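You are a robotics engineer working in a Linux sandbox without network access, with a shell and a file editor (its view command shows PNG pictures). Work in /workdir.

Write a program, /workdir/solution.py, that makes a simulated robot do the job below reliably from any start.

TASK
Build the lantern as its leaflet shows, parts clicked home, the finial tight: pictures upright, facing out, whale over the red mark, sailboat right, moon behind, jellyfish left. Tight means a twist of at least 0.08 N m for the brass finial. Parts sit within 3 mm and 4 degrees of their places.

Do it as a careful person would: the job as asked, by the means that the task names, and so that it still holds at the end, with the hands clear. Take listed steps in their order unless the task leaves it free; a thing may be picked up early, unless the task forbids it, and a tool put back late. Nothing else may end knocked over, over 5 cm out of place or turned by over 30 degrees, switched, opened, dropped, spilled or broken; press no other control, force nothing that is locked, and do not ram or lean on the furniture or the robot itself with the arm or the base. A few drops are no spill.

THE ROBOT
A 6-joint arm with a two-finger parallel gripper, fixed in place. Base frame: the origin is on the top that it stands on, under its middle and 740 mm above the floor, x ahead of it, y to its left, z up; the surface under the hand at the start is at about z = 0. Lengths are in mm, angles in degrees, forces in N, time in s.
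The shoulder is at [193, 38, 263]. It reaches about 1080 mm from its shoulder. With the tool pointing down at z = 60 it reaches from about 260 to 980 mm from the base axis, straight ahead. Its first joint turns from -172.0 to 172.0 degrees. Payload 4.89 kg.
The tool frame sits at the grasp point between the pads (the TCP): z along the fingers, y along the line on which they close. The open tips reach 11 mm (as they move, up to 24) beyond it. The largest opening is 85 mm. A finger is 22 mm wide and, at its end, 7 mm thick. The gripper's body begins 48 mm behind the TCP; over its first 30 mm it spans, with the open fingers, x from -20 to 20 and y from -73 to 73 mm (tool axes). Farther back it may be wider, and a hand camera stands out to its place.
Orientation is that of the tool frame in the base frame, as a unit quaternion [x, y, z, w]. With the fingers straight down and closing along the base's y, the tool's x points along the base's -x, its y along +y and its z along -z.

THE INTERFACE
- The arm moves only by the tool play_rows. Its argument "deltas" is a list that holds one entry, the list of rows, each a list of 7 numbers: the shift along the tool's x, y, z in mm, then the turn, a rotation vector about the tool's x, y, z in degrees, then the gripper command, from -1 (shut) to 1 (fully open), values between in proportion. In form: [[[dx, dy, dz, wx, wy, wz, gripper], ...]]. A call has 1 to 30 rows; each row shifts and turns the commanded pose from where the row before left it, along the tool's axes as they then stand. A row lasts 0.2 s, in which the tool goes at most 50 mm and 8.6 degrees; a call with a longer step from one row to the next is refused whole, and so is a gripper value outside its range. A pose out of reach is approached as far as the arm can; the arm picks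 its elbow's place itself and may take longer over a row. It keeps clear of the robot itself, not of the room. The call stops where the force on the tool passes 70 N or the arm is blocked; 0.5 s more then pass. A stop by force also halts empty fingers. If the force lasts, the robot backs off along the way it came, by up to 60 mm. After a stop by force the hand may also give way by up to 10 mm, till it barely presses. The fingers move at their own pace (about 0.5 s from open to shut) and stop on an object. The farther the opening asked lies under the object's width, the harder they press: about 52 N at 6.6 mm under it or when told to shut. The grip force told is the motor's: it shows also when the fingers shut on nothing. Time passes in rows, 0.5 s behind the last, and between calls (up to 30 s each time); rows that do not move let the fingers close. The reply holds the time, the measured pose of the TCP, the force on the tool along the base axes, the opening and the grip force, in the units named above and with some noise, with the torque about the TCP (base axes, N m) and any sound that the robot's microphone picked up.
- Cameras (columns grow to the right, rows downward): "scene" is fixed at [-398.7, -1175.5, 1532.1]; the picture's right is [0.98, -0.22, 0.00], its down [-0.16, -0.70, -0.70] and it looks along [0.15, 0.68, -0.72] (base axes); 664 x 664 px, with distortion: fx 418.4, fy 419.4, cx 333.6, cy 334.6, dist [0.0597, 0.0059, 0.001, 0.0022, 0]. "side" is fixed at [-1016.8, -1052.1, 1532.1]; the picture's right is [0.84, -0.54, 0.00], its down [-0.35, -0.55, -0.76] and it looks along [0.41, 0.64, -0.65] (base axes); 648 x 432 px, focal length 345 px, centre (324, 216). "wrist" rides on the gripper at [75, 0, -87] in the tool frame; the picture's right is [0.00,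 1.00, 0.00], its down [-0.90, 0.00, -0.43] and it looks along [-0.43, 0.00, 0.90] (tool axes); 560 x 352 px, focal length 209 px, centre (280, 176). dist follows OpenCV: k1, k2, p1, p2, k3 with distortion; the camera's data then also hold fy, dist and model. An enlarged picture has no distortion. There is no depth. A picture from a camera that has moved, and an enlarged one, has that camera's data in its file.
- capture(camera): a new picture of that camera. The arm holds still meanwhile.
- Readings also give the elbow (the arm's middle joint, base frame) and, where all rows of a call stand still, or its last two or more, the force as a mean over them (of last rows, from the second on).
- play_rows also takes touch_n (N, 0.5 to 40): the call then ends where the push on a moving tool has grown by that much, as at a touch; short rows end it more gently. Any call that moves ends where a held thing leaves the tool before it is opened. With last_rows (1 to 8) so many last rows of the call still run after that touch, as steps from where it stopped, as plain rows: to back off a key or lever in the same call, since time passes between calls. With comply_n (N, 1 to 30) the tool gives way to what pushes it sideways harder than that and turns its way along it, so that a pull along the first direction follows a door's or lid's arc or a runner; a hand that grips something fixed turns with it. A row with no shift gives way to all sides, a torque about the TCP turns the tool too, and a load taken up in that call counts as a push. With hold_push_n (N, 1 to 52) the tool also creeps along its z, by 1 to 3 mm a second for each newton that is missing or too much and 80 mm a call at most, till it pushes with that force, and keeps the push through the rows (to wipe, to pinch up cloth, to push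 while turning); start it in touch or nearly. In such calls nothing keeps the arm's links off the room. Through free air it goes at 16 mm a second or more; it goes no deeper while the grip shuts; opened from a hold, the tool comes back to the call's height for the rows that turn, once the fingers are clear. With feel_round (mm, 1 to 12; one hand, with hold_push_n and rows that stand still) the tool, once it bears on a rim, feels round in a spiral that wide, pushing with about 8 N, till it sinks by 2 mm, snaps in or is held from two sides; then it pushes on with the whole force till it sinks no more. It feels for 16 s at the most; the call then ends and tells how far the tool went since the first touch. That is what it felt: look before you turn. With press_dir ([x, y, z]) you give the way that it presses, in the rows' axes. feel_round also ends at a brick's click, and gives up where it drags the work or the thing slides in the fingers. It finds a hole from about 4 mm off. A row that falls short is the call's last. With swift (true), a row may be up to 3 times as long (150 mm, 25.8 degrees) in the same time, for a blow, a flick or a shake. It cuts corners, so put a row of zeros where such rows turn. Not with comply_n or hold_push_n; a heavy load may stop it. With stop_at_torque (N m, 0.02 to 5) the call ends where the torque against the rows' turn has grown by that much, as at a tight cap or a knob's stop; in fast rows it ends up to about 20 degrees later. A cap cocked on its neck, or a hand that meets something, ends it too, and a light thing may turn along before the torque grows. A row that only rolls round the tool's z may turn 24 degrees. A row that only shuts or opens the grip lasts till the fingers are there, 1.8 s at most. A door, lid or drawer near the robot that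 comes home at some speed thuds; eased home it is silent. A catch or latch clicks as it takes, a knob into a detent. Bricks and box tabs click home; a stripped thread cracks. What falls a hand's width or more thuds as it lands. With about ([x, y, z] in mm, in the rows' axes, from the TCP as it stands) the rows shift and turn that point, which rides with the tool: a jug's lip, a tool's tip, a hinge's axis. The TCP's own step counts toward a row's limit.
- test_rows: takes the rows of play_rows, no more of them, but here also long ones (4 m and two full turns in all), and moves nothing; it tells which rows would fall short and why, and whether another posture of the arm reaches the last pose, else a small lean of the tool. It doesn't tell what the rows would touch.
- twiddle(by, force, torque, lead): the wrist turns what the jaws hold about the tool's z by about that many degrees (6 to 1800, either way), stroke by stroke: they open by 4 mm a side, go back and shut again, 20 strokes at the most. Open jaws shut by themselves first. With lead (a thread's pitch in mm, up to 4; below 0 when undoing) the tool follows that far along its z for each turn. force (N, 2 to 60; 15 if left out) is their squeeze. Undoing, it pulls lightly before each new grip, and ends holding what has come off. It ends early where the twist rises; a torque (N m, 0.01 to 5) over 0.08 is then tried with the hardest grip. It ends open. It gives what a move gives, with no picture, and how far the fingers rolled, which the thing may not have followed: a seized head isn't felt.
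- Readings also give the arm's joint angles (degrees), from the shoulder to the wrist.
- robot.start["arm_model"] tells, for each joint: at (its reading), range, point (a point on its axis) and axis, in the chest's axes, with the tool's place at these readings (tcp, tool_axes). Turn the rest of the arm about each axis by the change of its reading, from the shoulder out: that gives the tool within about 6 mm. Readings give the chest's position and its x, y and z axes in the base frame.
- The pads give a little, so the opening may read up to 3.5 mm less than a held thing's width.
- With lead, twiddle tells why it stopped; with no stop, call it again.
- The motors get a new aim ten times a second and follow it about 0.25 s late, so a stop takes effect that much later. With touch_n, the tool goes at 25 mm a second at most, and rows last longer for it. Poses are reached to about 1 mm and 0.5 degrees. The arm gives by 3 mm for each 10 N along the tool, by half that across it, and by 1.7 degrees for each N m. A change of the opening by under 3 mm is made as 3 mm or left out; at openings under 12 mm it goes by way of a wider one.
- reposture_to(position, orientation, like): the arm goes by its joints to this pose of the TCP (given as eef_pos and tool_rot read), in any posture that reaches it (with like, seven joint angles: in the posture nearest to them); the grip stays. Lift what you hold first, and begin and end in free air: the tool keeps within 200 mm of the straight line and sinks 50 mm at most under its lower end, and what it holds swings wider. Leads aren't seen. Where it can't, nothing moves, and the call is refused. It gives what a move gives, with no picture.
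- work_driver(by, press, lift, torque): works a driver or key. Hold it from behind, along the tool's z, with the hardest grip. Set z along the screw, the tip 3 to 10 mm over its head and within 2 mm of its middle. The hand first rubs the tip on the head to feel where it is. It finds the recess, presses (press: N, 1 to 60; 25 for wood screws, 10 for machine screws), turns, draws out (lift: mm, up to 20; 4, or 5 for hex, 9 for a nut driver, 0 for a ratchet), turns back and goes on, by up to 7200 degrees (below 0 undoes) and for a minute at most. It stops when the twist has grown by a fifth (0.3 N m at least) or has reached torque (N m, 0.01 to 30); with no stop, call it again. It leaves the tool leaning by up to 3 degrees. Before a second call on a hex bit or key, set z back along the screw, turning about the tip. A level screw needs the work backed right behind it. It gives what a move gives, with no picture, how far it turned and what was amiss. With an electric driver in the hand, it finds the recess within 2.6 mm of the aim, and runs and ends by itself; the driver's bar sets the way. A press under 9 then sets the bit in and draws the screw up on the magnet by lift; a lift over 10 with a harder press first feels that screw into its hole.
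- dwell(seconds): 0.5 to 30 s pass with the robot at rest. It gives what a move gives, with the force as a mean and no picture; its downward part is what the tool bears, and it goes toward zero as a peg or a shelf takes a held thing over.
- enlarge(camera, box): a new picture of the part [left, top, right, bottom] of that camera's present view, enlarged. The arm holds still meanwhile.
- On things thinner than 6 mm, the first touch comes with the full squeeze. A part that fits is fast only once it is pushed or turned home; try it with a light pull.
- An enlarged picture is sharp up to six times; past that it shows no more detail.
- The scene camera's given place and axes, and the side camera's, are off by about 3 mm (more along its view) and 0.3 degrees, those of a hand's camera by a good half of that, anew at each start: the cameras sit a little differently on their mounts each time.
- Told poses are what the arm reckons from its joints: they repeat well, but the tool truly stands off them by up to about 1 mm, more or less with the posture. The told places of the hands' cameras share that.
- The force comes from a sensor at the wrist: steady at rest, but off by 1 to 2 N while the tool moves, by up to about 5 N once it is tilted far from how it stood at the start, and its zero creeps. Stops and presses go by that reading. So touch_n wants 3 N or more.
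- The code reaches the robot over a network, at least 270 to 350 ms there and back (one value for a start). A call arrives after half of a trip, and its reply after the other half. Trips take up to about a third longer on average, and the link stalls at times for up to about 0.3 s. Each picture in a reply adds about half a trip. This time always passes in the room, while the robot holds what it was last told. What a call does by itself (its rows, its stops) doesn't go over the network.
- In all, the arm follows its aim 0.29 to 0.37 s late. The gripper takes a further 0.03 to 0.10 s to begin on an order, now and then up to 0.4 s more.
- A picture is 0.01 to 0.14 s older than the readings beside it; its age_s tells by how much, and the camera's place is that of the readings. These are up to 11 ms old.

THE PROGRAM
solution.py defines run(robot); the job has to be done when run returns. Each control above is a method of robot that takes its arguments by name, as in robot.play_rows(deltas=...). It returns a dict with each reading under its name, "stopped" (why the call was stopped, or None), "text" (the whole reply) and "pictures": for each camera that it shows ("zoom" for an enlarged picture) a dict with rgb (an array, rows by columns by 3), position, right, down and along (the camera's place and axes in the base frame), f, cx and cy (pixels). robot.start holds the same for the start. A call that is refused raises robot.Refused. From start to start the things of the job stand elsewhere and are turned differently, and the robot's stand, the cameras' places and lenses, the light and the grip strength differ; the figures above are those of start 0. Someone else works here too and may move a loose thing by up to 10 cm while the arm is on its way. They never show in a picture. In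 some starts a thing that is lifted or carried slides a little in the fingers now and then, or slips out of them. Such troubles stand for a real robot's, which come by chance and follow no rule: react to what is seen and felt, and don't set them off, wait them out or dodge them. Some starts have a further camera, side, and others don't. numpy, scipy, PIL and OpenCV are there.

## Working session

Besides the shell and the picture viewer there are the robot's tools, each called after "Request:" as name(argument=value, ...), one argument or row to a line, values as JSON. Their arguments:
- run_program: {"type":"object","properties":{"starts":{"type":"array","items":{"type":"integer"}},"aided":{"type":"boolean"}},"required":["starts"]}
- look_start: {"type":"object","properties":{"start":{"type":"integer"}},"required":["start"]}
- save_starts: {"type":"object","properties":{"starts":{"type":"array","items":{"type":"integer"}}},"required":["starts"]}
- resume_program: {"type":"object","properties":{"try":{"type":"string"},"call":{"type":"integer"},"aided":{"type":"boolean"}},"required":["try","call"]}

Start 0 reads:
clock: 0.0
eef_pos: [327.5, -442.3, 329.2]
tool_rot: [0.0, 1.0, 0.0, 0.0]
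ft_force: [-0.3, 0.2, 0.3]
torque: [-0.02, -0.05, -0.01]
opening: 85.1
gripper_force: 0.0
joint angles: [-73.9, 3.3, 0.0, 103.9, 107.2, 90.0, -73.9]
elbow: [74.1, -22.0, 686.7]
chest position: [-0.1, 0.0, 263.1]
chest axes: [[1.0, 0.0004, 0.0], [-0.0004, 1.0, 0.0], [0.0, 0.0, 1.0]]
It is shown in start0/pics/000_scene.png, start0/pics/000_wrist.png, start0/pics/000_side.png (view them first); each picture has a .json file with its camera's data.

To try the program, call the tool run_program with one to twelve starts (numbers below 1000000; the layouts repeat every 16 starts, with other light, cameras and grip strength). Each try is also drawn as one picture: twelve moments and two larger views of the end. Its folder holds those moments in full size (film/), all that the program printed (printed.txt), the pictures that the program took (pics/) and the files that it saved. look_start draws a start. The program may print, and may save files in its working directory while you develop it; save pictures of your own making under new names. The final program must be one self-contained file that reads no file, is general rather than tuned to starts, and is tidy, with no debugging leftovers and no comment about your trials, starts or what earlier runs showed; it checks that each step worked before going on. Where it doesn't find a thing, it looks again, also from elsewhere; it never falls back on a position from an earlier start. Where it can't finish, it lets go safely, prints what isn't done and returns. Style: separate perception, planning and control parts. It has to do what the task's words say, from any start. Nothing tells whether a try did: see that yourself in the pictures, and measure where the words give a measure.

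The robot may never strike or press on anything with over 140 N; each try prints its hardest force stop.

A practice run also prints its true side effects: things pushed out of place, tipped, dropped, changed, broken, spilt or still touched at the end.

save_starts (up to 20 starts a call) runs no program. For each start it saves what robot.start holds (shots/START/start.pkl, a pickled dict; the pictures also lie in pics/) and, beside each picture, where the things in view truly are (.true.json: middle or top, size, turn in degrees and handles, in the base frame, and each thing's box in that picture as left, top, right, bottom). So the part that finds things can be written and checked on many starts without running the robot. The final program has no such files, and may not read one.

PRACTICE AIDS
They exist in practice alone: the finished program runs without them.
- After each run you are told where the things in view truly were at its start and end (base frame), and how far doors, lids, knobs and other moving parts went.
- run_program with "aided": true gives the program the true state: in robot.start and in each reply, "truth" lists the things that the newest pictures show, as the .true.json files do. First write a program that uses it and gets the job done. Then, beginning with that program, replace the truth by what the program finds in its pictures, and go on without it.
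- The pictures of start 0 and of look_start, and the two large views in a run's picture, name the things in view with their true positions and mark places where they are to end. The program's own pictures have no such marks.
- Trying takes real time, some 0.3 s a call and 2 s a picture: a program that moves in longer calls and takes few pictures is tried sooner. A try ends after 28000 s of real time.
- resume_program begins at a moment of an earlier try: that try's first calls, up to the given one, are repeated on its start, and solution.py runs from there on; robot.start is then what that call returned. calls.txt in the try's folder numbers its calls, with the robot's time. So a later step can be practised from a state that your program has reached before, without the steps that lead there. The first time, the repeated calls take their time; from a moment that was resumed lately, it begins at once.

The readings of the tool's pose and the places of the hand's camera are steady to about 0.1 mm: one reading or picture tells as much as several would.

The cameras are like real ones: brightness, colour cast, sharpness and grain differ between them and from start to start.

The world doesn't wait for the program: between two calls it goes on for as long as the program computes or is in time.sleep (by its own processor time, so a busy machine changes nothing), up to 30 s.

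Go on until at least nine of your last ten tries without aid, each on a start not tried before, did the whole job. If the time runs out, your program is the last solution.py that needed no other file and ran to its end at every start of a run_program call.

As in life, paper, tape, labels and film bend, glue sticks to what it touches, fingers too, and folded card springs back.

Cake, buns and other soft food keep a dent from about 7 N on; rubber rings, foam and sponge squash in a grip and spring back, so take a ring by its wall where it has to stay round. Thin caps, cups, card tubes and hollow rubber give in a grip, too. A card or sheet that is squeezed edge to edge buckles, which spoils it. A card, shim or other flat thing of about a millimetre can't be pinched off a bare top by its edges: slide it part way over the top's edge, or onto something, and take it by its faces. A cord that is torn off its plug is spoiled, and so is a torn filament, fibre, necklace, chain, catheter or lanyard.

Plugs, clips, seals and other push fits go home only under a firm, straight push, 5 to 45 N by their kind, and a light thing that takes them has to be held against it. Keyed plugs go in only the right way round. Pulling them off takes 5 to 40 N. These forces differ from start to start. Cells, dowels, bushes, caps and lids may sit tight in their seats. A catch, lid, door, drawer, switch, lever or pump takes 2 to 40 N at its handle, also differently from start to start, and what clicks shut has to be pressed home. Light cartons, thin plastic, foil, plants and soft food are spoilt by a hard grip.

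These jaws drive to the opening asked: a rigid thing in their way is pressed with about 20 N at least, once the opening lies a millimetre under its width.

```bash
cd /workdir; ls -laR . | head -50; for f in start0/pics/*.json; do echo $f; cat $f; echo; done; nproc; free -g; python3 -V; pip list 2>/dev/null
```

```text
.:
total 16
drwxr-xr-x  4 agent agent 4096 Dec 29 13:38 .
drwxr-xr-x 22 root  root  4096 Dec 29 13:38 ..
drwxr-xr-x  2 agent agent 4096 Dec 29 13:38 pics
drwxr-xr-x  3 agent agent 4096 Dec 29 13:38 start0

./pics:
total 8
drwxr-xr-x 2 agent agent 4096 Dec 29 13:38 .
drwxr-xr-x 4 agent agent 4096 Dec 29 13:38 ..

./start0:
total 12
drwxr-xr-x 3 agent agent 4096 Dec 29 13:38 .
drwxr-xr-x 4 agent agent 4096 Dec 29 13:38 ..
drwxr-xr-x 2 agent agent 4096 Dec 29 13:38 pics

./start0/pics:
total 1524
drwxr-xr-x 2 agent agent   4096 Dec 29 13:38 .
drwxr-xr-x 3 agent agent   4096 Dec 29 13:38 ..
-rw-r--r-- 1 agent agent    273 Jan  1  1970 000_scene.json
-rw-r--r-- 1 agent agent 652454 Jan  1  1970 000_scene.png
-rw-r--r-- 1 agent agent    200 Jan  1  1970 000_side.json
-rw-r--r-- 1 agent agent 560001 Jan  1  1970 000_side.png
-rw-r--r-- 1 agent agent    189 Jan  1  1970 000_wrist.json
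-rw-r--r-- 1 agent agent 323450 Jan  1  1970 000_wrist.png
start0/pics/000_scene.json
{"position": [-398.7, -1175.5, 1532.1], "right": [0.9753, -0.2209, 0.0], "down": [-0.1581, -0.6983, -0.6981], "along": [0.1542, 0.6808, -0.716], "f": 418.4, "cx": 333.6, "cy": 334.6, "fy": 419.4, "dist": [0.0597, 0.0059, 0.001, 0.0022, 0], "model": "radial", "age_s": 0.03}
start0/pics/000_side.json
{"position": [-1016.8, -1052.1, 1532.1], "right": [0.8417, -0.5399, 0.0], "down": [-0.3527, -0.5498, -0.7571], "along": [0.4088, 0.6373, -0.6532], "f": 345.4, "cx": 324.0, "cy": 216.0, "age_s": 0.038}
start0/pics/000_wrist.json
{"position": [253.0, -441.6, 417.2], "right": [0.0004, 1.0, -0.0009], "down": [0.9024, 0.0, 0.4308], "along": [0.4308, -0.001, -0.9024], "f": 208.6, "cx": 280.0, "cy": 176.0, "age_s": 0.02}
2
               total        used        free      shared  buff/cache   available
Mem:               3           0           3           0           0           3
Swap:              0           0           0
Python 3.13.15
```

View /workdir/start0/pics/000_scene.png

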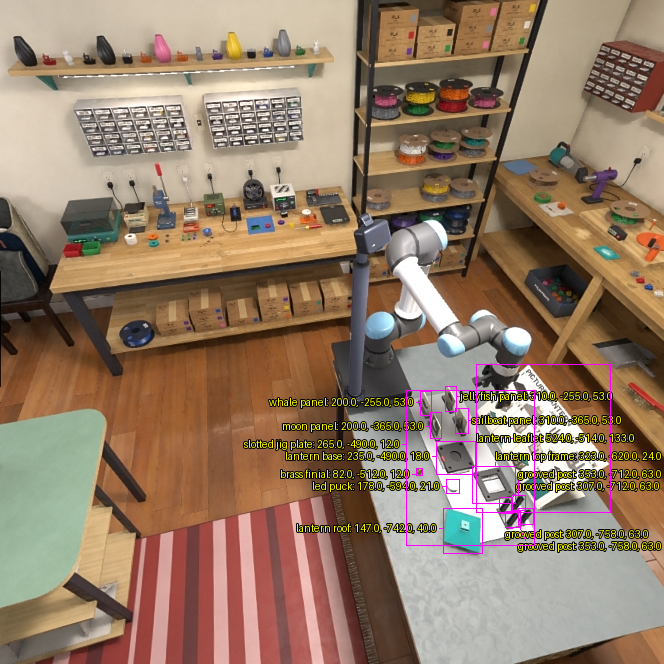

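View /workdir/start0/pics/000_wrist.png

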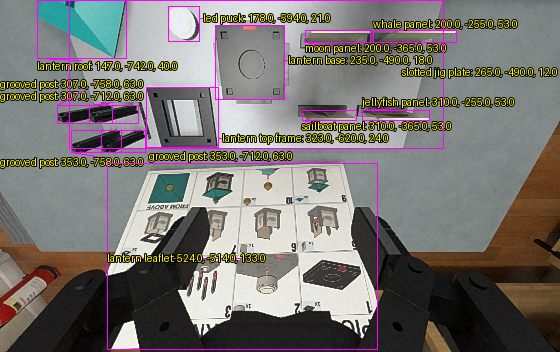

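View /workdir/start0/pics/000_side.png

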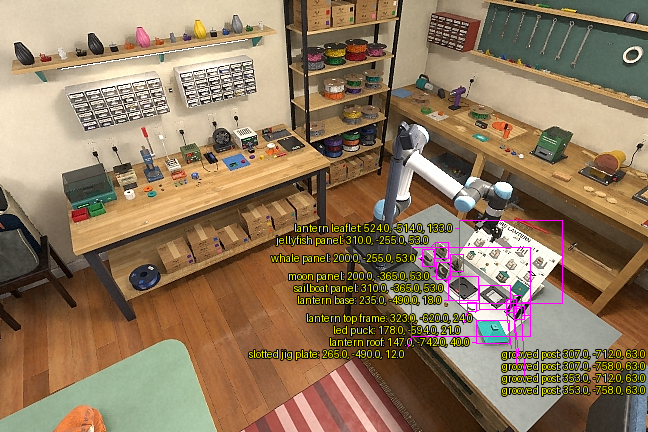

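Request:
save_starts(
  starts=[0,1,2,3,4,5,6,7,8,9,10,11,12,13,14,15],
)

```text
shots/0: start.pkl, pics/000_scene.true.json, pics/000_wrist.true.json, pics/000_side.true.json
shots/1: start.pkl, pics/000_scene.true.json, pics/000_wrist.true.json, pics/000_side.true.json
shots/2: start.pkl, pics/000_scene.true.json, pics/000_wrist.true.json, pics/000_side.true.json
shots/3: start.pkl, pics/000_scene.true.json, pics/000_wrist.true.json, pics/000_side.true.json
shots/4: start.pkl, pics/000_scene.true.json, pics/000_wrist.true.json, pics/000_side.true.json
shots/5: start.pkl, pics/000_scene.true.json, pics/000_wrist.true.json, pics/000_side.true.json
shots/6: start.pkl, pics/000_scene.true.json, pics/000_wrist.true.json, pics/000_side.true.json
shots/7: start.pkl, pics/000_scene.true.json, pics/000_wrist.true.json, pics/000_side.true.json
shots/8: start.pkl, pics/000_scene.true.json, pics/000_wrist.true.json, pics/000_side.true.json
shots/9: start.pkl, pics/000_scene.true.json, pics/000_wrist.true.json, pics/000_side.true.json
shots/10: start.pkl, pics/000_scene.true.json, pics/000_wrist.true.json, pics/000_side.true.json
shots/11: start.pkl, pics/000_scene.true.json, pics/000_wrist.true.json, pics/000_side.true.json
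shots/12: start.pkl, pics/000_scene.true.json, pics/000_wrist.true.json, pics/000_side.true.json
shots/13: start.pkl, pics/000_scene.true.json, pics/000_wrist.true.json, pics/000_side.true.json
shots/14: start.pkl, pics/000_scene.true.json, pics/000_wrist.true.json, pics/000_side.true.json
shots/15: start.pkl, pics/000_scene.true.json, pics/000_wrist.true.json, pics/000_side.true.json
```

```bash
cd /workdir; ls shots/0 shots/0/pics; cat shots/0/pics/000_scene.true.json; echo; python3 -c "
import pickle
s=pickle.load(open('shots/0/start.pkl','rb'))
for k,v in s.items():
    if k=='pictures':
        for c,p in v.items(): print(c,{a:(b if a!='rgb' else b.shape) for a,b in p.items()})
    else: print(k,v)
import cv2,scipy,numpy,PIL; print(cv2.__version__,scipy.__version__,numpy.__version__,PIL.__version__)
"
```

```text
shots/0:
pics
start.pkl

shots/0/pics:
000_scene.json
000_scene.png
000_scene.true.json
000_side.json
000_side.png
000_side.true.json
000_wrist.json
000_wrist.png
000_wrist.true.json
{"time_s": 0.0, "things": [{"name": "whale panel", "centre": [200.0, -255.0, 53.0], "size": [75.0, 3.0, 88.0], "yaw": -90.0, "tilt": 0, "foot_top_z": [9.0, 97.0], "box": [420, 391, 431, 415]}, {"name": "sailboat panel", "centre": [310.0, -365.0, 53.0], "size": [75.0, 3.0, 88.0], "yaw": -90.0, "tilt": 0, "foot_top_z": [9.0, 97.0], "box": [455, 408, 468, 433]}, {"name": "moon panel", "centre": [200.0, -365.0, 53.0], "size": [75.0, 3.0, 88.0], "yaw": -90.0, "tilt": 0, "foot_top_z": [9.0, 97.0], "box": [430, 412, 441, 438]}, {"name": "jellyfish panel", "centre": [310.0, -255.0, 53.0], "size": [75.0, 3.0, 88.0], "yaw": -90.0, "tilt": 0, "foot_top_z": [9.0, 97.0], "box": [445, 386, 456, 411]}, {"name": "lantern top frame", "centre": [323.0, -620.0, 24.0], "size": [108.0, 108.0, 9.0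], "yaw": -90.0, "tilt": 0, "foot_top_z": [19.0, 28.0], "box": [472, 466, 515, 503]}, {"name": "led puck", "centre": [178.0, -594.0, 21.0], "size": [42.0, 42.0, 23.0], "yaw": -34.0, "tilt": 0, "foot_top_z": [9.0, 32.0], "box": [446, 479, 459, 493]}, {"name": "grooved post", "centre": [307.0, -712.0, 63.0], "size": [14.0, 14.0, 106.0], "yaw": -90.0, "tilt": 0, "foot_top_z": [10.0, 116.0], "box": [499, 497, 512, 513]}, {"name": "grooved post", "centre": [307.0, -758.0, 63.0], "size": [14.0, 14.0, 106.0], "yaw": -90.0, "tilt": 0, "foot_top_z": [10.0, 116.0], "box": [505, 511, 520, 527]}, {"name": "grooved post", "centre": [353.0, -712.0, 63.0], "size": [14.0, 14.0, 106.0], "yaw": -90.0, "tilt": 0, "foot_top_z": [10.0, 116.0], "box": [511, 495, 525, 510]}, {"name": "grooved post", "centre": [353.0, -758.0, 63.0], "size": [14.0, 14.0, 106.0], "yaw": -90.0, "tilt": 0, "foot_top_z": [10.0, 116.0], "box": [518, 508, 533, 524]}, {"name": "lantern roof", "centre": [147.0, -742.0, 40.0], "size": [114.0, 114.0, 62.0], "yaw": -119.0, "tilt": 0, "foot_top_z": [9.0, 71.0], "box": [443, 508, 482, 553]}, {"name": "brass finial", "centre": [82.0, -512.0, 12.0], "size": [22.0, 22.0, 24.0], "yaw": 79.0, "tilt": 0, "foot_top_z": [0.0, 24.0], "box": [416, 468, 422, 475]}, {"name": "lantern leaflet", "centre": [524.0, -514.0, 133.0], "size": [420.0, 193.0, 265.0], "yaw": -87.0, "tilt": 0, "foot_top_z": [0.0, 265.0], "box": [476, 364, 610, 512]}, {"name": "lantern base", "centre": [235.0, -490.0, 18.0], "size": [108.0, 108.0, 18.0], "yaw": -90.0, "tilt": 0, "foot_top_z": [9.0, 27.0], "box": [436, 441, 475, 474]}, {"name": "slotted jig plate", "centre": [265.0, -490.0, 12.0], "size": [600.0, 240.0, 24.0], "yaw": -90.0, "tilt": 0, "foot_top_z": [0.0, 24.0], "box": [406, 390, 534, 545]}]}
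stopped None
text clock: 0.0
eef_pos: [327.5, -442.3, 329.2]
tool_rot: [0.0, 1.0, 0.0, 0.0]
ft_force: [-0.3, 0.2, 0.3]
torque: [-0.02, -0.05, -0.01]
opening: 85.1
gripper_force: 0.0
joint angles: [-73.9, 3.3, 0.0, 103.9, 107.2, 90.0, -73.9]
elbow: [74.1, -22.0, 686.7]
chest position: [-0.1, 0.0, 263.1]
chest axes: [[1.0, 0.0004, 0.0], [-0.0004, 1.0, 0.0], [0.0, 0.0, 1.0]]
clock 0.0
eef_pos [327.5, -442.3, 329.2]
tool_rot [0.0, 1.0, 0.0, 0.0]
ft_force [-0.3, 0.2, 0.3]
torque [-0.02, -0.05, -0.01]
opening 85.1
gripper_force 0.0
joint angles [-73.9, 3.3, 0.0, 103.9, 107.2, 90.0, -73.9]
elbow [74.1, -22.0, 686.7]
chest position [-0.1, 0.0, 263.1]
chest axes [[1.0, 0.0004, 0.0], [-0.0004, 1.0, 0.0], [0.0, 0.0, 1.0]]
scene {'position': array([ -398.7, -1175.5,  1532.1]), 'right': array([ 0.9753, -0.2209,  0.    ]), 'down': array([-0.1581, -0.6983, -0.6981]), 'along': array([ 0.1542,  0.6808, -0.716 ]), 'f': 418.4, 'cx': 333.6, 'cy': 334.6, 'fy': 419.4, 'dist': array([0.0597, 0.0059, 0.001 , 0.0022, 0.    ]), 'model': 'radial', 'age_s': 0.03, 'rgb': (664, 664, 3)}
wrist {'position': array([ 253. , -441.6,  417.2]), 'right': array([ 4.e-04,  1.e+00, -9.e-04]), 'down': array([0.9024, 0.    , 0.4308]), 'along': array([ 0.4308, -0.001 , -0.9024]), 'f': 208.6, 'cx': 280.0, 'cy': 176.0, 'age_s': 0.02, 'rgb': (352, 560, 3)}
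side {'position': array([-1016.8, -1052.1,  1532.1]), 'right': array([ 0.8417, -0.5399,  0.    ]), 'down': array([-0.3527, -0.5498, -0.7571]), 'along': array([ 0.4088,  0.6373, -0.6532]), 'f': 345.4, 'cx': 324.0, 'cy': 216.0, 'age_s': 0.038, 'rgb': (432, 648, 3)}
arm_model {'at': [-73.9, 3.33, 0.0, 103.87, 107.22, 89.98, -73.9], 'range': [[-170.0, 170.0], [-95.0, 112.0], [0.0, 0.0], [2.0, 164.0], [-66.0, 273.0], [-170.0, 170.0], [-175.0, 175.0]], 'point': [[60.0, 0.0, 0.0], [192.6, 38.3, 0.0], [192.6, 38.3, 0.0], [73.6, -21.8, 424.3], [177.4, -381.5, 308.4], [299.5, -346.3, 308.4], [327.2, -442.4, 208.4]], 'axis': [[0.0, 0.0, 1.0], [0.9608, 0.2774, 0.0], [0.0, 0.0, 0.0], [0.9608, 0.2774, 0.0], [-0.9608, -0.2774, 0.0], [-0.2774, 0.9608, -0.0002], [0.0004, -0.0001, -1.0]], 'slides': [False, False, False, False, False, False, False], 'tcp': [327.3, -442.4, 66.4], 'tool_axes': [[-1.0, -0.0001, -0.0004], [-0.0001, 1.0, -0.0001], [0.0004, -0.0001, -1.0]]}
4.12.0 1.16.1 2.3.5 12.3.0
```

```bash
cd /workdir; python3 -c "
import json,pickle,glob
for i in range(16):
    s=pickle.load(open(f'shots/{i}/start.pkl','rb'))
    print('==',i,s['eef_pos'],s['tool_rot'],s['joint angles'],list(s['pictures']), s['pictures']['wrist']['f'], s['pictures']['wrist']['rgb'].shape, s['pictures']['wrist'].get('dist'), s['pictures']['wrist']['position'], s['pictures']['scene']['position'])
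    t=json.load(open(f'shots/{i}/pics/000_scene.true.json'))
    for x in t['things']: print('   ',x['name'],x['centre'],x['size'],x['yaw'],x['tilt'],x['foot_top_z'])
"
python3 -c "
from PIL import Image
W=Image.new('RGB',(560*3,352*6))
for i in range(16):
    im=Image.open(f'/workdir/shots/{i}/pics/000_wrist.png').convert('RGB'); print(im.size)
    W.paste(im.resize((560,352)),((i%3)*560,(i//3)*352))
W.save('/tmp/w.png')
"
```

```text
== 0 [327.5, -442.3, 329.2] [0.0, 1.0, 0.0, 0.0] [-73.9, 3.3, 0.0, 103.9, 107.2, 90.0, -73.9] ['scene', 'wrist', 'side'] 208.6 (352, 560, 3) None [ 253.  -441.6  417.2] [ -398.7 -1175.5  1532.1]
    whale panel [200.0, -255.0, 53.0] [75.0, 3.0, 88.0] -90.0 0 [9.0, 97.0]
    sailboat panel [310.0, -365.0, 53.0] [75.0, 3.0, 88.0] -90.0 0 [9.0, 97.0]
    moon panel [200.0, -365.0, 53.0] [75.0, 3.0, 88.0] -90.0 0 [9.0, 97.0]
    jellyfish panel [310.0, -255.0, 53.0] [75.0, 3.0, 88.0] -90.0 0 [9.0, 97.0]
    lantern top frame [323.0, -620.0, 24.0] [108.0, 108.0, 9.0] -90.0 0 [19.0, 28.0]
    led puck [178.0, -594.0, 21.0] [42.0, 42.0, 23.0] -34.0 0 [9.0, 32.0]
    grooved post [307.0, -712.0, 63.0] [14.0, 14.0, 106.0] -90.0 0 [10.0, 116.0]
    grooved post [307.0, -758.0, 63.0] [14.0, 14.0, 106.0] -90.0 0 [10.0, 116.0]
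    grooved post [353.0, -712.0, 63.0] [14.0, 14.0, 106.0] -90.0 0 [10.0, 116.0]
    grooved post [353.0, -758.0, 63.0] [14.0, 14.0, 106.0] -90.0 0 [10.0, 116.0]
    lantern roof [147.0, -742.0, 40.0] [114.0, 114.0, 62.0] -119.0 0 [9.0, 71.0]
    brass finial [82.0, -512.0, 12.0] [22.0, 22.0, 24.0] 79.0 0 [0.0, 24.0]
    lantern leaflet [524.0, -514.0, 133.0] [420.0, 193.0, 265.0] -87.0 0 [0.0, 265.0]
    lantern base [235.0, -490.0, 18.0] [108.0, 108.0, 18.0] -90.0 0 [9.0, 27.0]
    slotted jig plate [265.0, -490.0, 12.0] [600.0, 240.0, 24.0] -90.0 0 [0.0, 24.0]
== 1 [-142.6, -762.5, 308.2] [0.0, 1.0, 0.0, 0.0] [-114.7, 42.4, 0.0, 51.5, 93.9, 90.0, -114.7] ['scene', 'wrist', 'side'] 208.6 (352, 560, 3) None [-218.5 -762.7  396. ] [ -286.8 -1437.7   902.2]
    whale panel [200.0, -255.0, 53.0] [75.0, 3.0, 88.0] -90.0 0 [9.0, 97.0]
    sailboat panel [310.0, -365.0, 53.0] [75.0, 3.0, 88.0] -90.0 0 [9.0, 97.0]
    moon panel [200.0, -365.0, 53.0] [75.0, 3.0, 88.0] -90.0 0 [9.0, 97.0]
    jellyfish panel [310.0, -255.0, 53.0] [75.0, 3.0, 88.0] -90.0 0 [9.0, 97.0]
    lantern top frame [323.0, -620.0, 24.0] [108.0, 108.0, 9.0] -90.0 0 [19.0, 28.0]
    led puck [225.0, -605.0, 21.0] [42.0, 42.0, 23.0] -90.0 0 [9.0, 32.0]
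    grooved post [307.0, -712.0, 63.0] [14.0, 14.0, 106.0] -90.0 0 [10.0, 116.0]
    grooved post [307.0, -758.0, 63.0] [14.0, 14.0, 106.0] -90.0 0 [10.0, 116.0]
    grooved post [353.0, -712.0, 63.0] [14.0, 14.0, 106.0] -90.0 0 [10.0, 116.0]
    grooved post [353.0, -758.0, 63.0] [14.0, 14.0, 106.0] -90.0 0 [10.0, 116.0]
    lantern roof [210.0, -722.0, 40.0] [114.0, 114.0, 62.0] -90.0 0 [9.0, 71.0]
    brass finial [164.0, -622.0, 21.0] [22.0, 22.0, 24.0] 14.0 0 [9.0, 33.0]
== 2 [-198.9, -750.4, 228.4] [-0.001, 1.0, 0.0, 0.0] [-118.8, 45.1, 0.0, 58.6, 103.7, 90.0, -118.8] ['scene', 'wrist', 'side'] 208.6 (352, 560, 3) None [-274.1 -751.1  316.4] [  309.4 -1184.2  1317. ]
    whale panel [200.0, -255.0, 53.0] [75.0, 3.0, 88.0] -90.0 0 [9.0, 97.0]
    sailboat panel [310.0, -365.0, 53.0] [75.0, 3.0, 88.0] -90.0 0 [9.0, 97.0]
    moon panel [200.0, -365.0, 53.0] [75.0, 3.0, 88.0] -90.0 0 [9.0, 97.0]
    jellyfish panel [310.0, -255.0, 53.0] [75.0, 3.0, 88.0] -90.0 0 [9.0, 97.0]
    lantern top frame [323.0, -620.0, 24.0] [108.0, 108.0, 9.0] -90.0 0 [19.0, 28.0]
    led puck [134.0, -490.0, 17.0] [42.0, 42.0, 23.0] 54.0 20 [-3.0, 38.0]
    grooved post [307.0, -712.0, 63.0] [14.0, 14.0, 106.0] -90.0 0 [10.0, 116.0]
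    grooved post [307.0, -758.0, 63.0] [14.0, 14.0, 106.0] -90.0 0 [10.0, 116.0]
    grooved post [353.0, -712.0, 63.0] [14.0, 14.0, 106.0] -90.0 0 [10.0, 116.0]
    grooved post [353.0, -758.0, 63.0] [14.0, 14.0, 106.0] -90.0 0 [10.0, 116.0]
    lantern roof [133.0, -765.0, 38.0] [114.0, 114.0, 62.0] -14.0 12 [-6.0, 83.0]
    brass finial [238.0, -602.0, 21.0] [22.0, 22.0, 24.0] -92.0 0 [9.0, 33.0]
== 3 [434.0, -228.7, 335.4] [0.0, 1.0, 0.0, 0.0] [-49.3, -8.1, 0.0, 113.9, 105.7, 90.0, -49.3] ['scene', 'wrist', 'side'] 208.6 (352, 560, 3) None [ 357.6 -228.2  423.4] [ -756.1 -1257.4  1460.6]
    whale panel [200.0, -255.0, 53.0] [75.0, 3.0, 88.0] -90.0 0 [9.0, 97.0]
    sailboat panel [310.0, -365.0, 53.0] [75.0, 3.0, 88.0] -90.0 0 [9.0, 97.0]
    moon panel [200.0, -365.0, 53.0] [75.0, 3.0, 88.0] -90.0 0 [9.0, 97.0]
    jellyfish panel [310.0, -255.0, 53.0] [75.0, 3.0, 88.0] -90.0 0 [9.0, 97.0]
    lantern top frame [323.0, -620.0, 24.0] [108.0, 108.0, 9.0] -90.0 0 [19.0, 28.0]
    led puck [138.0, -487.0, 19.0] [42.0, 42.0, 23.0] 164.0 25 [-3.0, 40.0]
    grooved post [307.0, -712.0, 63.0] [14.0, 14.0, 106.0] -90.0 0 [10.0, 116.0]
    grooved post [307.0, -758.0, 63.0] [14.0, 14.0, 106.0] -90.0 0 [10.0, 116.0]
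    grooved post [353.0, -712.0, 63.0] [14.0, 14.0, 106.0] -90.0 0 [10.0, 116.0]
    grooved post [353.0, -758.0, 63.0] [14.0, 14.0, 106.0] -90.0 0 [10.0, 116.0]
    lantern roof [140.0, -803.0, 38.0] [114.0, 114.0, 62.0] -121.0 14 [-6.0, 81.0]
    brass finial [127.0, -570.0, 11.0] [22.0, 22.0, 24.0] 93.0 85 [-4.0, 26.0]
    lantern leaflet [534.0, -531.0, 133.0] [420.0, 193.0, 265.0] -99.0 0 [0.0, 265.0]
== 4 [363.4, -280.7, 301.1] [-0.001, 1.0, -0.001, 0.0] [-61.7, -10.3, 0.0, 120.9, 110.7, 90.0, -61.8] ['scene', 'wrist', 'side'] 208.6 (352, 560, 3) None [ 287.7 -280.9  388.8] [ -214.1 -1258.9  1460.3]
    whale panel [200.0, -255.0, 53.0] [75.0, 3.0, 88.0] -90.0 0 [9.0, 97.0]
    sailboat panel [310.0, -365.0, 53.0] [75.0, 3.0, 88.0] -90.0 0 [9.0, 97.0]
    moon panel [200.0, -365.0, 53.0] [75.0, 3.0, 88.0] -90.0 0 [9.0, 97.0]
    jellyfish panel [310.0, -255.0, 53.0] [75.0, 3.0, 88.0] -90.0 0 [9.0, 97.0]
    lantern top frame [323.0, -620.0, 24.0] [108.0, 108.0, 9.0] -90.0 0 [19.0, 28.0]
    led puck [149.0, -299.0, 21.0] [42.0, 42.0, 23.0] -125.0 0 [9.0, 32.0]
    grooved post [307.0, -712.0, 63.0] [14.0, 14.0, 106.0] -90.0 0 [10.0, 116.0]
    grooved post [307.0, -758.0, 63.0] [14.0, 14.0, 106.0] -90.0 0 [10.0, 116.0]
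    grooved post [353.0, -712.0, 63.0] [14.0, 14.0, 106.0] -90.0 0 [10.0, 116.0]
    grooved post [353.0, -758.0, 63.0] [14.0, 14.0, 106.0] -90.0 0 [10.0, 116.0]
    lantern roof [186.0, -787.0, 40.0] [114.0, 114.0, 62.0] 106.0 0 [9.0, 71.0]
    brass finial [113.0, -666.0, 9.0] [22.0, 22.0, 24.0] -143.0 132 [-10.0, 29.0]
    slotted jig plate [265.0, -490.0, 12.0] [600.0, 240.0, 24.0] -90.0 0 [0.0, 24.0]
    lantern base [235.0, -490.0, 18.0] [108.0, 108.0, 18.0] -90.0 0 [9.0, 27.0]
    lantern leaflet [529.0, -590.0, 133.0] [420.0, 193.0, 265.0] -82.0 0 [0.0, 265.0]
== 5 [308.4, -513.9, 316.7] [-0.001, 1.0, 0.001, 0.001] [-77.9, 11.1, 0.0, 96.9, 108.0, 89.8, -77.9] ['scene', 'wrist', 'side'] 208.6 (352, 560, 3) None [ 233.5 -515.1  404.6] [ -948.5 -1577.   1493.7]
    whale panel [200.0, -255.0, 53.0] [75.0, 3.0, 88.0] -90.0 0 [9.0, 97.0]
    sailboat panel [310.0, -365.0, 53.0] [75.0, 3.0, 88.0] -90.0 0 [9.0, 97.0]
    moon panel [200.0, -365.0, 53.0] [75.0, 3.0, 88.0] -90.0 0 [9.0, 97.0]
    jellyfish panel [310.0, -255.0, 53.0] [75.0, 3.0, 88.0] -90.0 0 [9.0, 97.0]
    lantern top frame [323.0, -620.0, 24.0] [108.0, 108.0, 9.0] -90.0 0 [19.0, 28.0]
    led puck [139.0, -370.0, 19.0] [42.0, 42.0, 23.0] 92.0 26 [-1.0, 39.0]
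    grooved post [307.0, -712.0, 63.0] [14.0, 14.0, 106.0] -90.0 0 [10.0, 116.0]
    grooved post [307.0, -758.0, 63.0] [14.0, 14.0, 106.0] -90.0 0 [10.0, 116.0]
    grooved post [353.0, -712.0, 63.0] [14.0, 14.0, 106.0] -90.0 0 [10.0, 116.0]
    grooved post [353.0, -758.0, 63.0] [14.0, 14.0, 106.0] -90.0 0 [10.0, 116.0]
    lantern roof [193.0, -780.0, 40.0] [114.0, 114.0, 62.0] -40.0 0 [9.0, 71.0]
    brass finial [165.0, -588.0, 21.0] [22.0, 22.0, 24.0] -105.0 0 [9.0, 33.0]
    lantern base [235.0, -490.0, 18.0] [108.0, 108.0, 18.0] -90.0 0 [9.0, 27.0]
    slotted jig plate [265.0, -490.0, 12.0] [600.0, 240.0, 24.0] -90.0 0 [0.0, 24.0]
    lantern leaflet [513.0, -439.0, 133.0] [420.0, 193.0, 265.0] -87.0 0 [0.0, 265.0]
== 6 [445.2, -129.5, 302.6] [0.0, 1.0, 0.0, 0.0] [-37.8, -11.4, 0.0, 121.5, 110.1, 90.0, -37.9] ['scene', 'wrist', 'side'] 208.6 (352, 560, 3) None [ 369.7 -130.7  390.8] [-1173.6 -1695.1  1074.2]
    whale panel [200.0, -255.0, 53.0] [75.0, 3.0, 88.0] -90.0 0 [9.0, 97.0]
    sailboat panel [310.0, -365.0, 53.0] [75.0, 3.0, 88.0] -90.0 0 [9.0, 97.0]
    moon panel [200.0, -365.0, 53.0] [75.0, 3.0, 88.0] -90.0 0 [9.0, 97.0]
    jellyfish panel [310.0, -255.0, 53.0] [75.0, 3.0, 88.0] -90.0 0 [9.0, 97.0]
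    lantern top frame [323.0, -620.0, 24.0] [108.0, 108.0, 9.0] -90.0 0 [19.0, 28.0]
    led puck [225.0, -605.0, 21.0] [42.0, 42.0, 23.0] -90.0 0 [9.0, 32.0]
    grooved post [307.0, -712.0, 63.0] [14.0, 14.0, 106.0] -90.0 0 [10.0, 116.0]
    grooved post [307.0, -758.0, 63.0] [14.0, 14.0, 106.0] -90.0 0 [10.0, 116.0]
    grooved post [353.0, -712.0, 63.0] [14.0, 14.0, 106.0] -90.0 0 [10.0, 116.0]
    grooved post [353.0, -758.0, 63.0] [14.0, 14.0, 106.0] -90.0 0 [10.0, 116.0]
    lantern roof [205.0, -779.0, 40.0] [114.0, 114.0, 62.0] -38.0 0 [9.0, 71.0]
    brass finial [97.0, -585.0, 9.0] [22.0, 22.0, 24.0] -176.0 132 [-8.0, 27.0]
    lantern leaflet [557.0, -449.0, 133.0] [420.0, 193.0, 265.0] -88.0 0 [0.0, 265.0]
== 7 [-205.1, -748.7, 229.2] [-0.001, 1.0, -0.001, -0.001] [-119.2, 45.1, 0.0, 58.4, 103.7, 90.0, -119.3] ['scene', 'wrist', 'side'] 208.6 (352, 560, 3) None [-280.9 -748.9  317. ] [1253.3 -101.6 1431.6]
    whale panel [200.0, -255.0, 53.0] [75.0, 3.0, 88.0] -90.0 0 [9.0, 97.0]
    sailboat panel [310.0, -365.0, 53.0] [75.0, 3.0, 88.0] -90.0 0 [9.0, 97.0]
    moon panel [200.0, -365.0, 53.0] [75.0, 3.0, 88.0] -90.0 0 [9.0, 97.0]
    jellyfish panel [310.0, -255.0, 53.0] [75.0, 3.0, 88.0] -90.0 0 [9.0, 97.0]
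    lantern top frame [323.0, -620.0, 24.0] [108.0, 108.0, 9.0] -90.0 0 [19.0, 28.0]
    led puck [137.0, -470.0, 18.0] [42.0, 42.0, 23.0] -165.0 22 [-2.0, 38.0]
    grooved post [307.0, -712.0, 63.0] [14.0, 14.0, 106.0] -90.0 0 [10.0, 116.0]
    grooved post [307.0, -758.0, 63.0] [14.0, 14.0, 106.0] -90.0 0 [10.0, 116.0]
    grooved post [353.0, -712.0, 63.0] [14.0, 14.0, 106.0] -90.0 0 [10.0, 116.0]
    grooved post [353.0, -758.0, 63.0] [14.0, 14.0, 106.0] -90.0 0 [10.0, 116.0]
    lantern roof [182.0, -803.0, 38.0] [114.0, 114.0, 62.0] -36.0 10 [-6.0, 83.0]
    brass finial [109.0, -582.0, 9.0] [22.0, 22.0, 24.0] -18.0 132 [-10.0, 29.0]
== 8 [319.8, -327.8, 257.7] [-0.001, 1.0, -0.004, -0.001] [-70.2, -6.7, 0.0, 125.1, 118.7, 90.3, -70.3] ['scene', 'wrist', 'side'] 208.6 (352, 560, 3) None [ 245.  -328.2  345.6] [ -529.4 -1270.1  1418.2]
    whale panel [200.0, -255.0, 53.0] [75.0, 3.0, 88.0] -90.0 0 [9.0, 97.0]
    sailboat panel [310.0, -365.0, 53.0] [75.0, 3.0, 88.0] -90.0 0 [9.0, 97.0]
    moon panel [200.0, -365.0, 53.0] [75.0, 3.0, 88.0] -90.0 0 [9.0, 97.0]
    jellyfish panel [310.0, -255.0, 53.0] [75.0, 3.0, 88.0] -90.0 0 [9.0, 97.0]
    lantern top frame [323.0, -620.0, 24.0] [108.0, 108.0, 9.0] -90.0 0 [19.0, 28.0]
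    led puck [150.0, -638.0, 21.0] [42.0, 42.0, 23.0] -102.0 0 [9.0, 32.0]
    grooved post [307.0, -712.0, 63.0] [14.0, 14.0, 106.0] -90.0 0 [10.0, 116.0]
    grooved post [307.0, -758.0, 63.0] [14.0, 14.0, 106.0] -90.0 0 [10.0, 116.0]
    grooved post [353.0, -712.0, 63.0] [14.0, 14.0, 106.0] -90.0 0 [10.0, 116.0]
    grooved post [353.0, -758.0, 63.0] [14.0, 14.0, 106.0] -90.0 0 [10.0, 116.0]
    lantern roof [207.0, -769.0, 40.0] [114.0, 114.0, 62.0] 97.0 0 [9.0, 71.0]
    brass finial [224.0, -669.0, 21.0] [22.0, 22.0, 24.0] -152.0 0 [9.0, 33.0]
    lantern base [235.0, -490.0, 18.0] [108.0, 108.0, 18.0] -90.0 0 [9.0, 27.0]
    slotted jig plate [265.0, -490.0, 12.0] [600.0, 240.0, 24.0] -90.0 0 [0.0, 24.0]
    lantern leaflet [563.0, -478.0, 133.0] [420.0, 193.0, 265.0] -89.0 0 [0.0, 265.0]
== 9 [-190.1, -752.3, 285.8] [-0.001, 1.0, 0.0, 0.0] [-118.1, 43.4, 0.0, 53.1, 96.5, 90.0, -118.2] ['scene', 'wrist', 'side'] 208.6 (352, 560, 3) None [-265.5 -751.5  374. ] [ -218.4 -1338.5  1343.8]
    whale panel [200.0, -255.0, 53.0] [75.0, 3.0, 88.0] -90.0 0 [9.0, 97.0]
    sailboat panel [310.0, -365.0, 53.0] [75.0, 3.0, 88.0] -90.0 0 [9.0, 97.0]
    moon panel [200.0, -365.0, 53.0] [75.0, 3.0, 88.0] -90.0 0 [9.0, 97.0]
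    jellyfish panel [310.0, -255.0, 53.0] [75.0, 3.0, 88.0] -90.0 0 [9.0, 97.0]
    lantern top frame [323.0, -620.0, 24.0] [108.0, 108.0, 9.0] -90.0 0 [19.0, 28.0]
    led puck [225.0, -605.0, 21.0] [42.0, 42.0, 23.0] -90.0 0 [9.0, 32.0]
    grooved post [307.0, -712.0, 63.0] [14.0, 14.0, 106.0] -90.0 0 [10.0, 116.0]
    grooved post [307.0, -758.0, 63.0] [14.0, 14.0, 106.0] -90.0 0 [10.0, 116.0]
    grooved post [353.0, -712.0, 63.0] [14.0, 14.0, 106.0] -90.0 0 [10.0, 116.0]
    grooved post [353.0, -758.0, 63.0] [14.0, 14.0, 106.0] -90.0 0 [10.0, 116.0]
    lantern roof [140.0, -802.0, 38.0] [114.0, 114.0, 62.0] -105.0 14 [-6.0, 81.0]
    brass finial [175.0, -579.0, 21.0] [22.0, 22.0, 24.0] -29.0 0 [9.0, 33.0]
== 10 [66.5, -510.9, 275.7] [0.0, 1.0, 0.0, 0.0] [-104.5, 5.3, 0.0, 110.2, 115.4, 90.0, -104.5] ['scene', 'wrist', 'side'] 208.6 (352, 560, 3) None [  -7.9 -509.7  363.8] [ -305.  -1558.9  1498. ]
    whale panel [200.0, -255.0, 53.0] [75.0, 3.0, 88.0] -90.0 0 [9.0, 97.0]
    sailboat panel [310.0, -365.0, 53.0] [75.0, 3.0, 88.0] -90.0 0 [9.0, 97.0]
    moon panel [200.0, -365.0, 53.0] [75.0, 3.0, 88.0] -90.0 0 [9.0, 97.0]
    jellyfish panel [310.0, -255.0, 53.0] [75.0, 3.0, 88.0] -90.0 0 [9.0, 97.0]
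    lantern top frame [323.0, -620.0, 24.0] [108.0, 108.0, 9.0] -90.0 0 [19.0, 28.0]
    led puck [223.0, -591.0, 21.0] [42.0, 42.0, 23.0] -170.0 0 [9.0, 32.0]
    grooved post [307.0, -712.0, 63.0] [14.0, 14.0, 106.0] -90.0 0 [10.0, 116.0]
    grooved post [307.0, -758.0, 63.0] [14.0, 14.0, 106.0] -90.0 0 [10.0, 116.0]
    grooved post [353.0, -712.0, 63.0] [14.0, 14.0, 106.0] -90.0 0 [10.0, 116.0]
    grooved post [353.0, -758.0, 63.0] [14.0, 14.0, 106.0] -90.0 0 [10.0, 116.0]
    lantern roof [187.0, -692.0, 40.0] [114.0, 114.0, 62.0] 0.0 0 [9.0, 71.0]
    brass finial [167.0, -605.0, 21.0] [22.0, 22.0, 24.0] -90.0 0 [9.0, 33.0]
    lantern base [235.0, -490.0, 18.0] [108.0, 108.0, 18.0] -90.0 0 [9.0, 27.0]
    slotted jig plate [265.0, -490.0, 12.0] [600.0, 240.0, 24.0] -90.0 0 [0.0, 24.0]
== 11 [307.2, -557.9, 294.1] [0.0, 1.0, 0.001, 0.001] [-78.8, 17.3, 0.0, 92.4, 109.7, 89.9, -78.9] ['scene', 'wrist', 'side'] 208.6 (352, 560, 3) None [ 231.1 -558.   382.2] [ -720.5 -1229.2  1497. ]
    whale panel [200.0, -255.0, 53.0] [75.0, 3.0, 88.0] -90.0 0 [9.0, 97.0]
    sailboat panel [310.0, -365.0, 53.0] [75.0, 3.0, 88.0] -90.0 0 [9.0, 97.0]
    moon panel [200.0, -365.0, 53.0] [75.0, 3.0, 88.0] -90.0 0 [9.0, 97.0]
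    jellyfish panel [310.0, -255.0, 53.0] [75.0, 3.0, 88.0] -90.0 0 [9.0, 97.0]
    lantern top frame [323.0, -620.0, 24.0] [108.0, 108.0, 9.0] -90.0 0 [19.0, 28.0]
    led puck [229.0, -659.0, 21.0] [42.0, 42.0, 23.0] 165.0 0 [9.0, 32.0]
    grooved post [307.0, -712.0, 63.0] [14.0, 14.0, 106.0] -90.0 0 [10.0, 116.0]
    grooved post [307.0, -758.0, 63.0] [14.0, 14.0, 106.0] -90.0 0 [10.0, 116.0]
    grooved post [353.0, -712.0, 63.0] [14.0, 14.0, 106.0] -90.0 0 [10.0, 116.0]
    grooved post [353.0, -758.0, 63.0] [14.0, 14.0, 106.0] -90.0 0 [10.0, 116.0]
    lantern roof [191.0, -796.0, 39.0] [114.0, 114.0, 62.0] 142.0 11 [-7.0, 86.0]
    brass finial [127.0, -642.0, 11.0] [22.0, 22.0, 24.0] 81.0 85 [-4.0, 26.0]
    lantern base [235.0, -490.0, 18.0] [108.0, 108.0, 18.0] -90.0 0 [9.0, 27.0]
    slotted jig plate [265.0, -490.0, 12.0] [600.0, 240.0, 24.0] -90.0 0 [0.0, 24.0]
    lantern leaflet [523.0, -504.0, 133.0] [420.0, 193.0, 265.0] -93.0 0 [0.0, 265.0]
== 12 [298.8, -329.7, 277.6] [0.0, 1.0, 0.0, 0.0] [-73.3, -9.9, 0.0, 124.3, 114.5, 90.0, -73.3] ['scene', 'wrist', 'side'] 208.6 (352, 560, 3) None [ 224.3 -329.9  365.5] [-1013.3 -1750.9  1072.6]
    whale panel [200.0, -255.0, 53.0] [75.0, 3.0, 88.0] -90.0 0 [9.0, 97.0]
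    sailboat panel [310.0, -365.0, 53.0] [75.0, 3.0, 88.0] -90.0 0 [9.0, 97.0]
    moon panel [200.0, -365.0, 53.0] [75.0, 3.0, 88.0] -90.0 0 [9.0, 97.0]
    jellyfish panel [310.0, -255.0, 53.0] [75.0, 3.0, 88.0] -90.0 0 [9.0, 97.0]
    lantern top frame [323.0, -620.0, 24.0] [108.0, 108.0, 9.0] -90.0 0 [19.0, 28.0]
    led puck [225.0, -605.0, 21.0] [42.0, 42.0, 23.0] -90.0 0 [9.0, 32.0]
    grooved post [307.0, -712.0, 63.0] [14.0, 14.0, 106.0] -90.0 0 [10.0, 116.0]
    grooved post [307.0, -758.0, 63.0] [14.0, 14.0, 106.0] -90.0 0 [10.0, 116.0]
    grooved post [353.0, -712.0, 63.0] [14.0, 14.0, 106.0] -90.0 0 [10.0, 116.0]
    grooved post [353.0, -758.0, 63.0] [14.0, 14.0, 106.0] -90.0 0 [10.0, 116.0]
    lantern roof [164.0, -783.0, 40.0] [114.0, 114.0, 62.0] -38.0 0 [9.0, 71.0]
    brass finial [120.0, -659.0, 11.0] [22.0, 22.0, 24.0] 75.0 85 [-4.0, 26.0]
    lantern base [235.0, -490.0, 18.0] [108.0, 108.0, 18.0] -90.0 0 [9.0, 27.0]
    slotted jig plate [265.0, -490.0, 12.0] [600.0, 240.0, 24.0] -90.0 0 [0.0, 24.0]
    lantern leaflet [548.0, -434.0, 133.0] [420.0, 193.0, 265.0] -92.0 0 [0.0, 265.0]
== 13 [490.8, -284.0, 349.6] [0.0, 1.0, 0.0, -0.001] [-48.4, 2.5, 0.0, 101.6, 104.0, 90.0, -48.4] ['scene', 'wrist', 'side'] 208.6 (352, 560, 3) None [ 416.9 -283.3  437.8] [ -985.7 -1755.2   808.9]
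    whale panel [200.0, -255.0, 53.0] [75.0, 3.0, 88.0] -90.0 0 [9.0, 97.0]
    sailboat panel [310.0, -365.0, 53.0] [75.0, 3.0, 88.0] -90.0 0 [9.0, 97.0]
    moon panel [200.0, -365.0, 53.0] [75.0, 3.0, 88.0] -90.0 0 [9.0, 97.0]
    jellyfish panel [310.0, -255.0, 53.0] [75.0, 3.0, 88.0] -90.0 0 [9.0, 97.0]
    lantern top frame [323.0, -620.0, 24.0] [108.0, 108.0, 9.0] -90.0 0 [19.0, 28.0]
    led puck [225.0, -605.0, 21.0] [42.0, 42.0, 23.0] -90.0 0 [9.0, 32.0]
    grooved post [307.0, -712.0, 63.0] [14.0, 14.0, 106.0] -90.0 0 [10.0, 116.0]
    grooved post [307.0, -758.0, 63.0] [14.0, 14.0, 106.0] -90.0 0 [10.0, 116.0]
    grooved post [353.0, -712.0, 63.0] [14.0, 14.0, 106.0] -90.0 0 [10.0, 116.0]
    grooved post [353.0, -758.0, 63.0] [14.0, 14.0, 106.0] -90.0 0 [10.0, 116.0]
    lantern roof [210.0, -722.0, 40.0] [114.0, 114.0, 62.0] -90.0 0 [9.0, 71.0]
    brass finial [165.0, -637.0, 21.0] [22.0, 22.0, 24.0] 98.0 0 [9.0, 33.0]
    lantern leaflet [555.0, -514.0, 133.0] [420.0, 193.0, 265.0] -88.0 0 [0.0, 265.0]
== 14 [109.9, -500.3, 293.8] [0.0, 1.0, 0.0, 0.0] [-99.8, 3.1, 0.0, 109.6, 112.8, 90.0, -99.8] ['scene', 'wrist', 'side'] 208.6 (352, 560, 3) None [  34.2 -500.2  381.6] [-1076.1 -1129.4  1447.6]
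    whale panel [200.0, -255.0, 53.0] [75.0, 3.0, 88.0] -90.0 0 [9.0, 97.0]
    sailboat panel [310.0, -365.0, 53.0] [75.0, 3.0, 88.0] -90.0 0 [9.0, 97.0]
    moon panel [200.0, -365.0, 53.0] [75.0, 3.0, 88.0] -90.0 0 [9.0, 97.0]
    jellyfish panel [310.0, -255.0, 53.0] [75.0, 3.0, 88.0] -90.0 0 [9.0, 97.0]
    lantern top frame [323.0, -620.0, 24.0] [108.0, 108.0, 9.0] -90.0 0 [19.0, 28.0]
    led puck [225.0, -605.0, 21.0] [42.0, 42.0, 23.0] -90.0 0 [9.0, 32.0]
    grooved post [307.0, -712.0, 63.0] [14.0, 14.0, 106.0] -90.0 0 [10.0, 116.0]
    grooved post [307.0, -758.0, 63.0] [14.0, 14.0, 106.0] -90.0 0 [10.0, 116.0]
    grooved post [353.0, -712.0, 63.0] [14.0, 14.0, 106.0] -90.0 0 [10.0, 116.0]
    grooved post [353.0, -758.0, 63.0] [14.0, 14.0, 106.0] -90.0 0 [10.0, 116.0]
    lantern roof [138.0, -780.0, 39.0] [114.0, 114.0, 62.0] 31.0 12 [-7.0, 85.0]
    brass finial [167.0, -605.0, 21.0] [22.0, 22.0, 24.0] -90.0 0 [9.0, 33.0]
    lantern base [235.0, -490.0, 18.0] [108.0, 108.0, 18.0] -90.0 0 [9.0, 27.0]
    slotted jig plate [265.0, -490.0, 12.0] [600.0, 240.0, 24.0] -90.0 0 [0.0, 24.0]
== 15 [336.2, -356.5, 316.7] [-0.002, 1.0, -0.001, -0.002] [-69.4, -5.4, 0.0, 114.4, 109.0, 90.2, -69.6] ['scene', 'wrist', 'side'] 208.6 (352, 560, 3) None [ 262.1 -355.8  405.1] [-1036.3 -1777.1   692.2]
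    whale panel [200.0, -255.0, 53.0] [75.0, 3.0, 88.0] -90.0 0 [9.0, 97.0]
    sailboat panel [310.0, -365.0, 53.0] [75.0, 3.0, 88.0] -90.0 0 [9.0, 97.0]
    moon panel [200.0, -365.0, 53.0] [75.0, 3.0, 88.0] -90.0 0 [9.0, 97.0]
    jellyfish panel [310.0, -255.0, 53.0] [75.0, 3.0, 88.0] -90.0 0 [9.0, 97.0]
    lantern top frame [323.0, -620.0, 24.0] [108.0, 108.0, 9.0] -90.0 0 [19.0, 28.0]
    led puck [225.0, -618.0, 21.0] [42.0, 42.0, 23.0] 139.0 0 [9.0, 32.0]
    grooved post [307.0, -712.0, 63.0] [14.0, 14.0, 106.0] -90.0 0 [10.0, 116.0]
    grooved post [307.0, -758.0, 63.0] [14.0, 14.0, 106.0] -90.0 0 [10.0, 116.0]
    grooved post [353.0, -712.0, 63.0] [14.0, 14.0, 106.0] -90.0 0 [10.0, 116.0]
    grooved post [353.0, -758.0, 63.0] [14.0, 14.0, 106.0] -90.0 0 [10.0, 116.0]
    lantern roof [130.0, -736.0, 38.0] [114.0, 114.0, 62.0] -103.0 11 [-6.0, 81.0]
    brass finial [122.0, -573.0, 11.0] [22.0, 22.0, 24.0] 78.0 85 [-4.0, 26.0]
    lantern leaflet [521.0, -436.0, 133.0] [420.0, 193.0, 265.0] -96.0 0 [0.0, 265.0]
    lantern base [235.0, -490.0, 18.0] [108.0, 108.0, 18.0] -90.0 0 [9.0, 27.0]
    slotted jig plate [265.0, -490.0, 12.0] [600.0, 240.0, 24.0] -90.0 0 [0.0, 24.0]
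(560, 352)
(560, 352)
(560, 352)
(560, 352)
(560, 352)
(560, 352)
(560, 352)
(560, 352)
(560, 352)
(560, 352)
(560, 352)
(560, 352)
(560, 352)
(560, 352)
(560, 352)
(560, 352)
```

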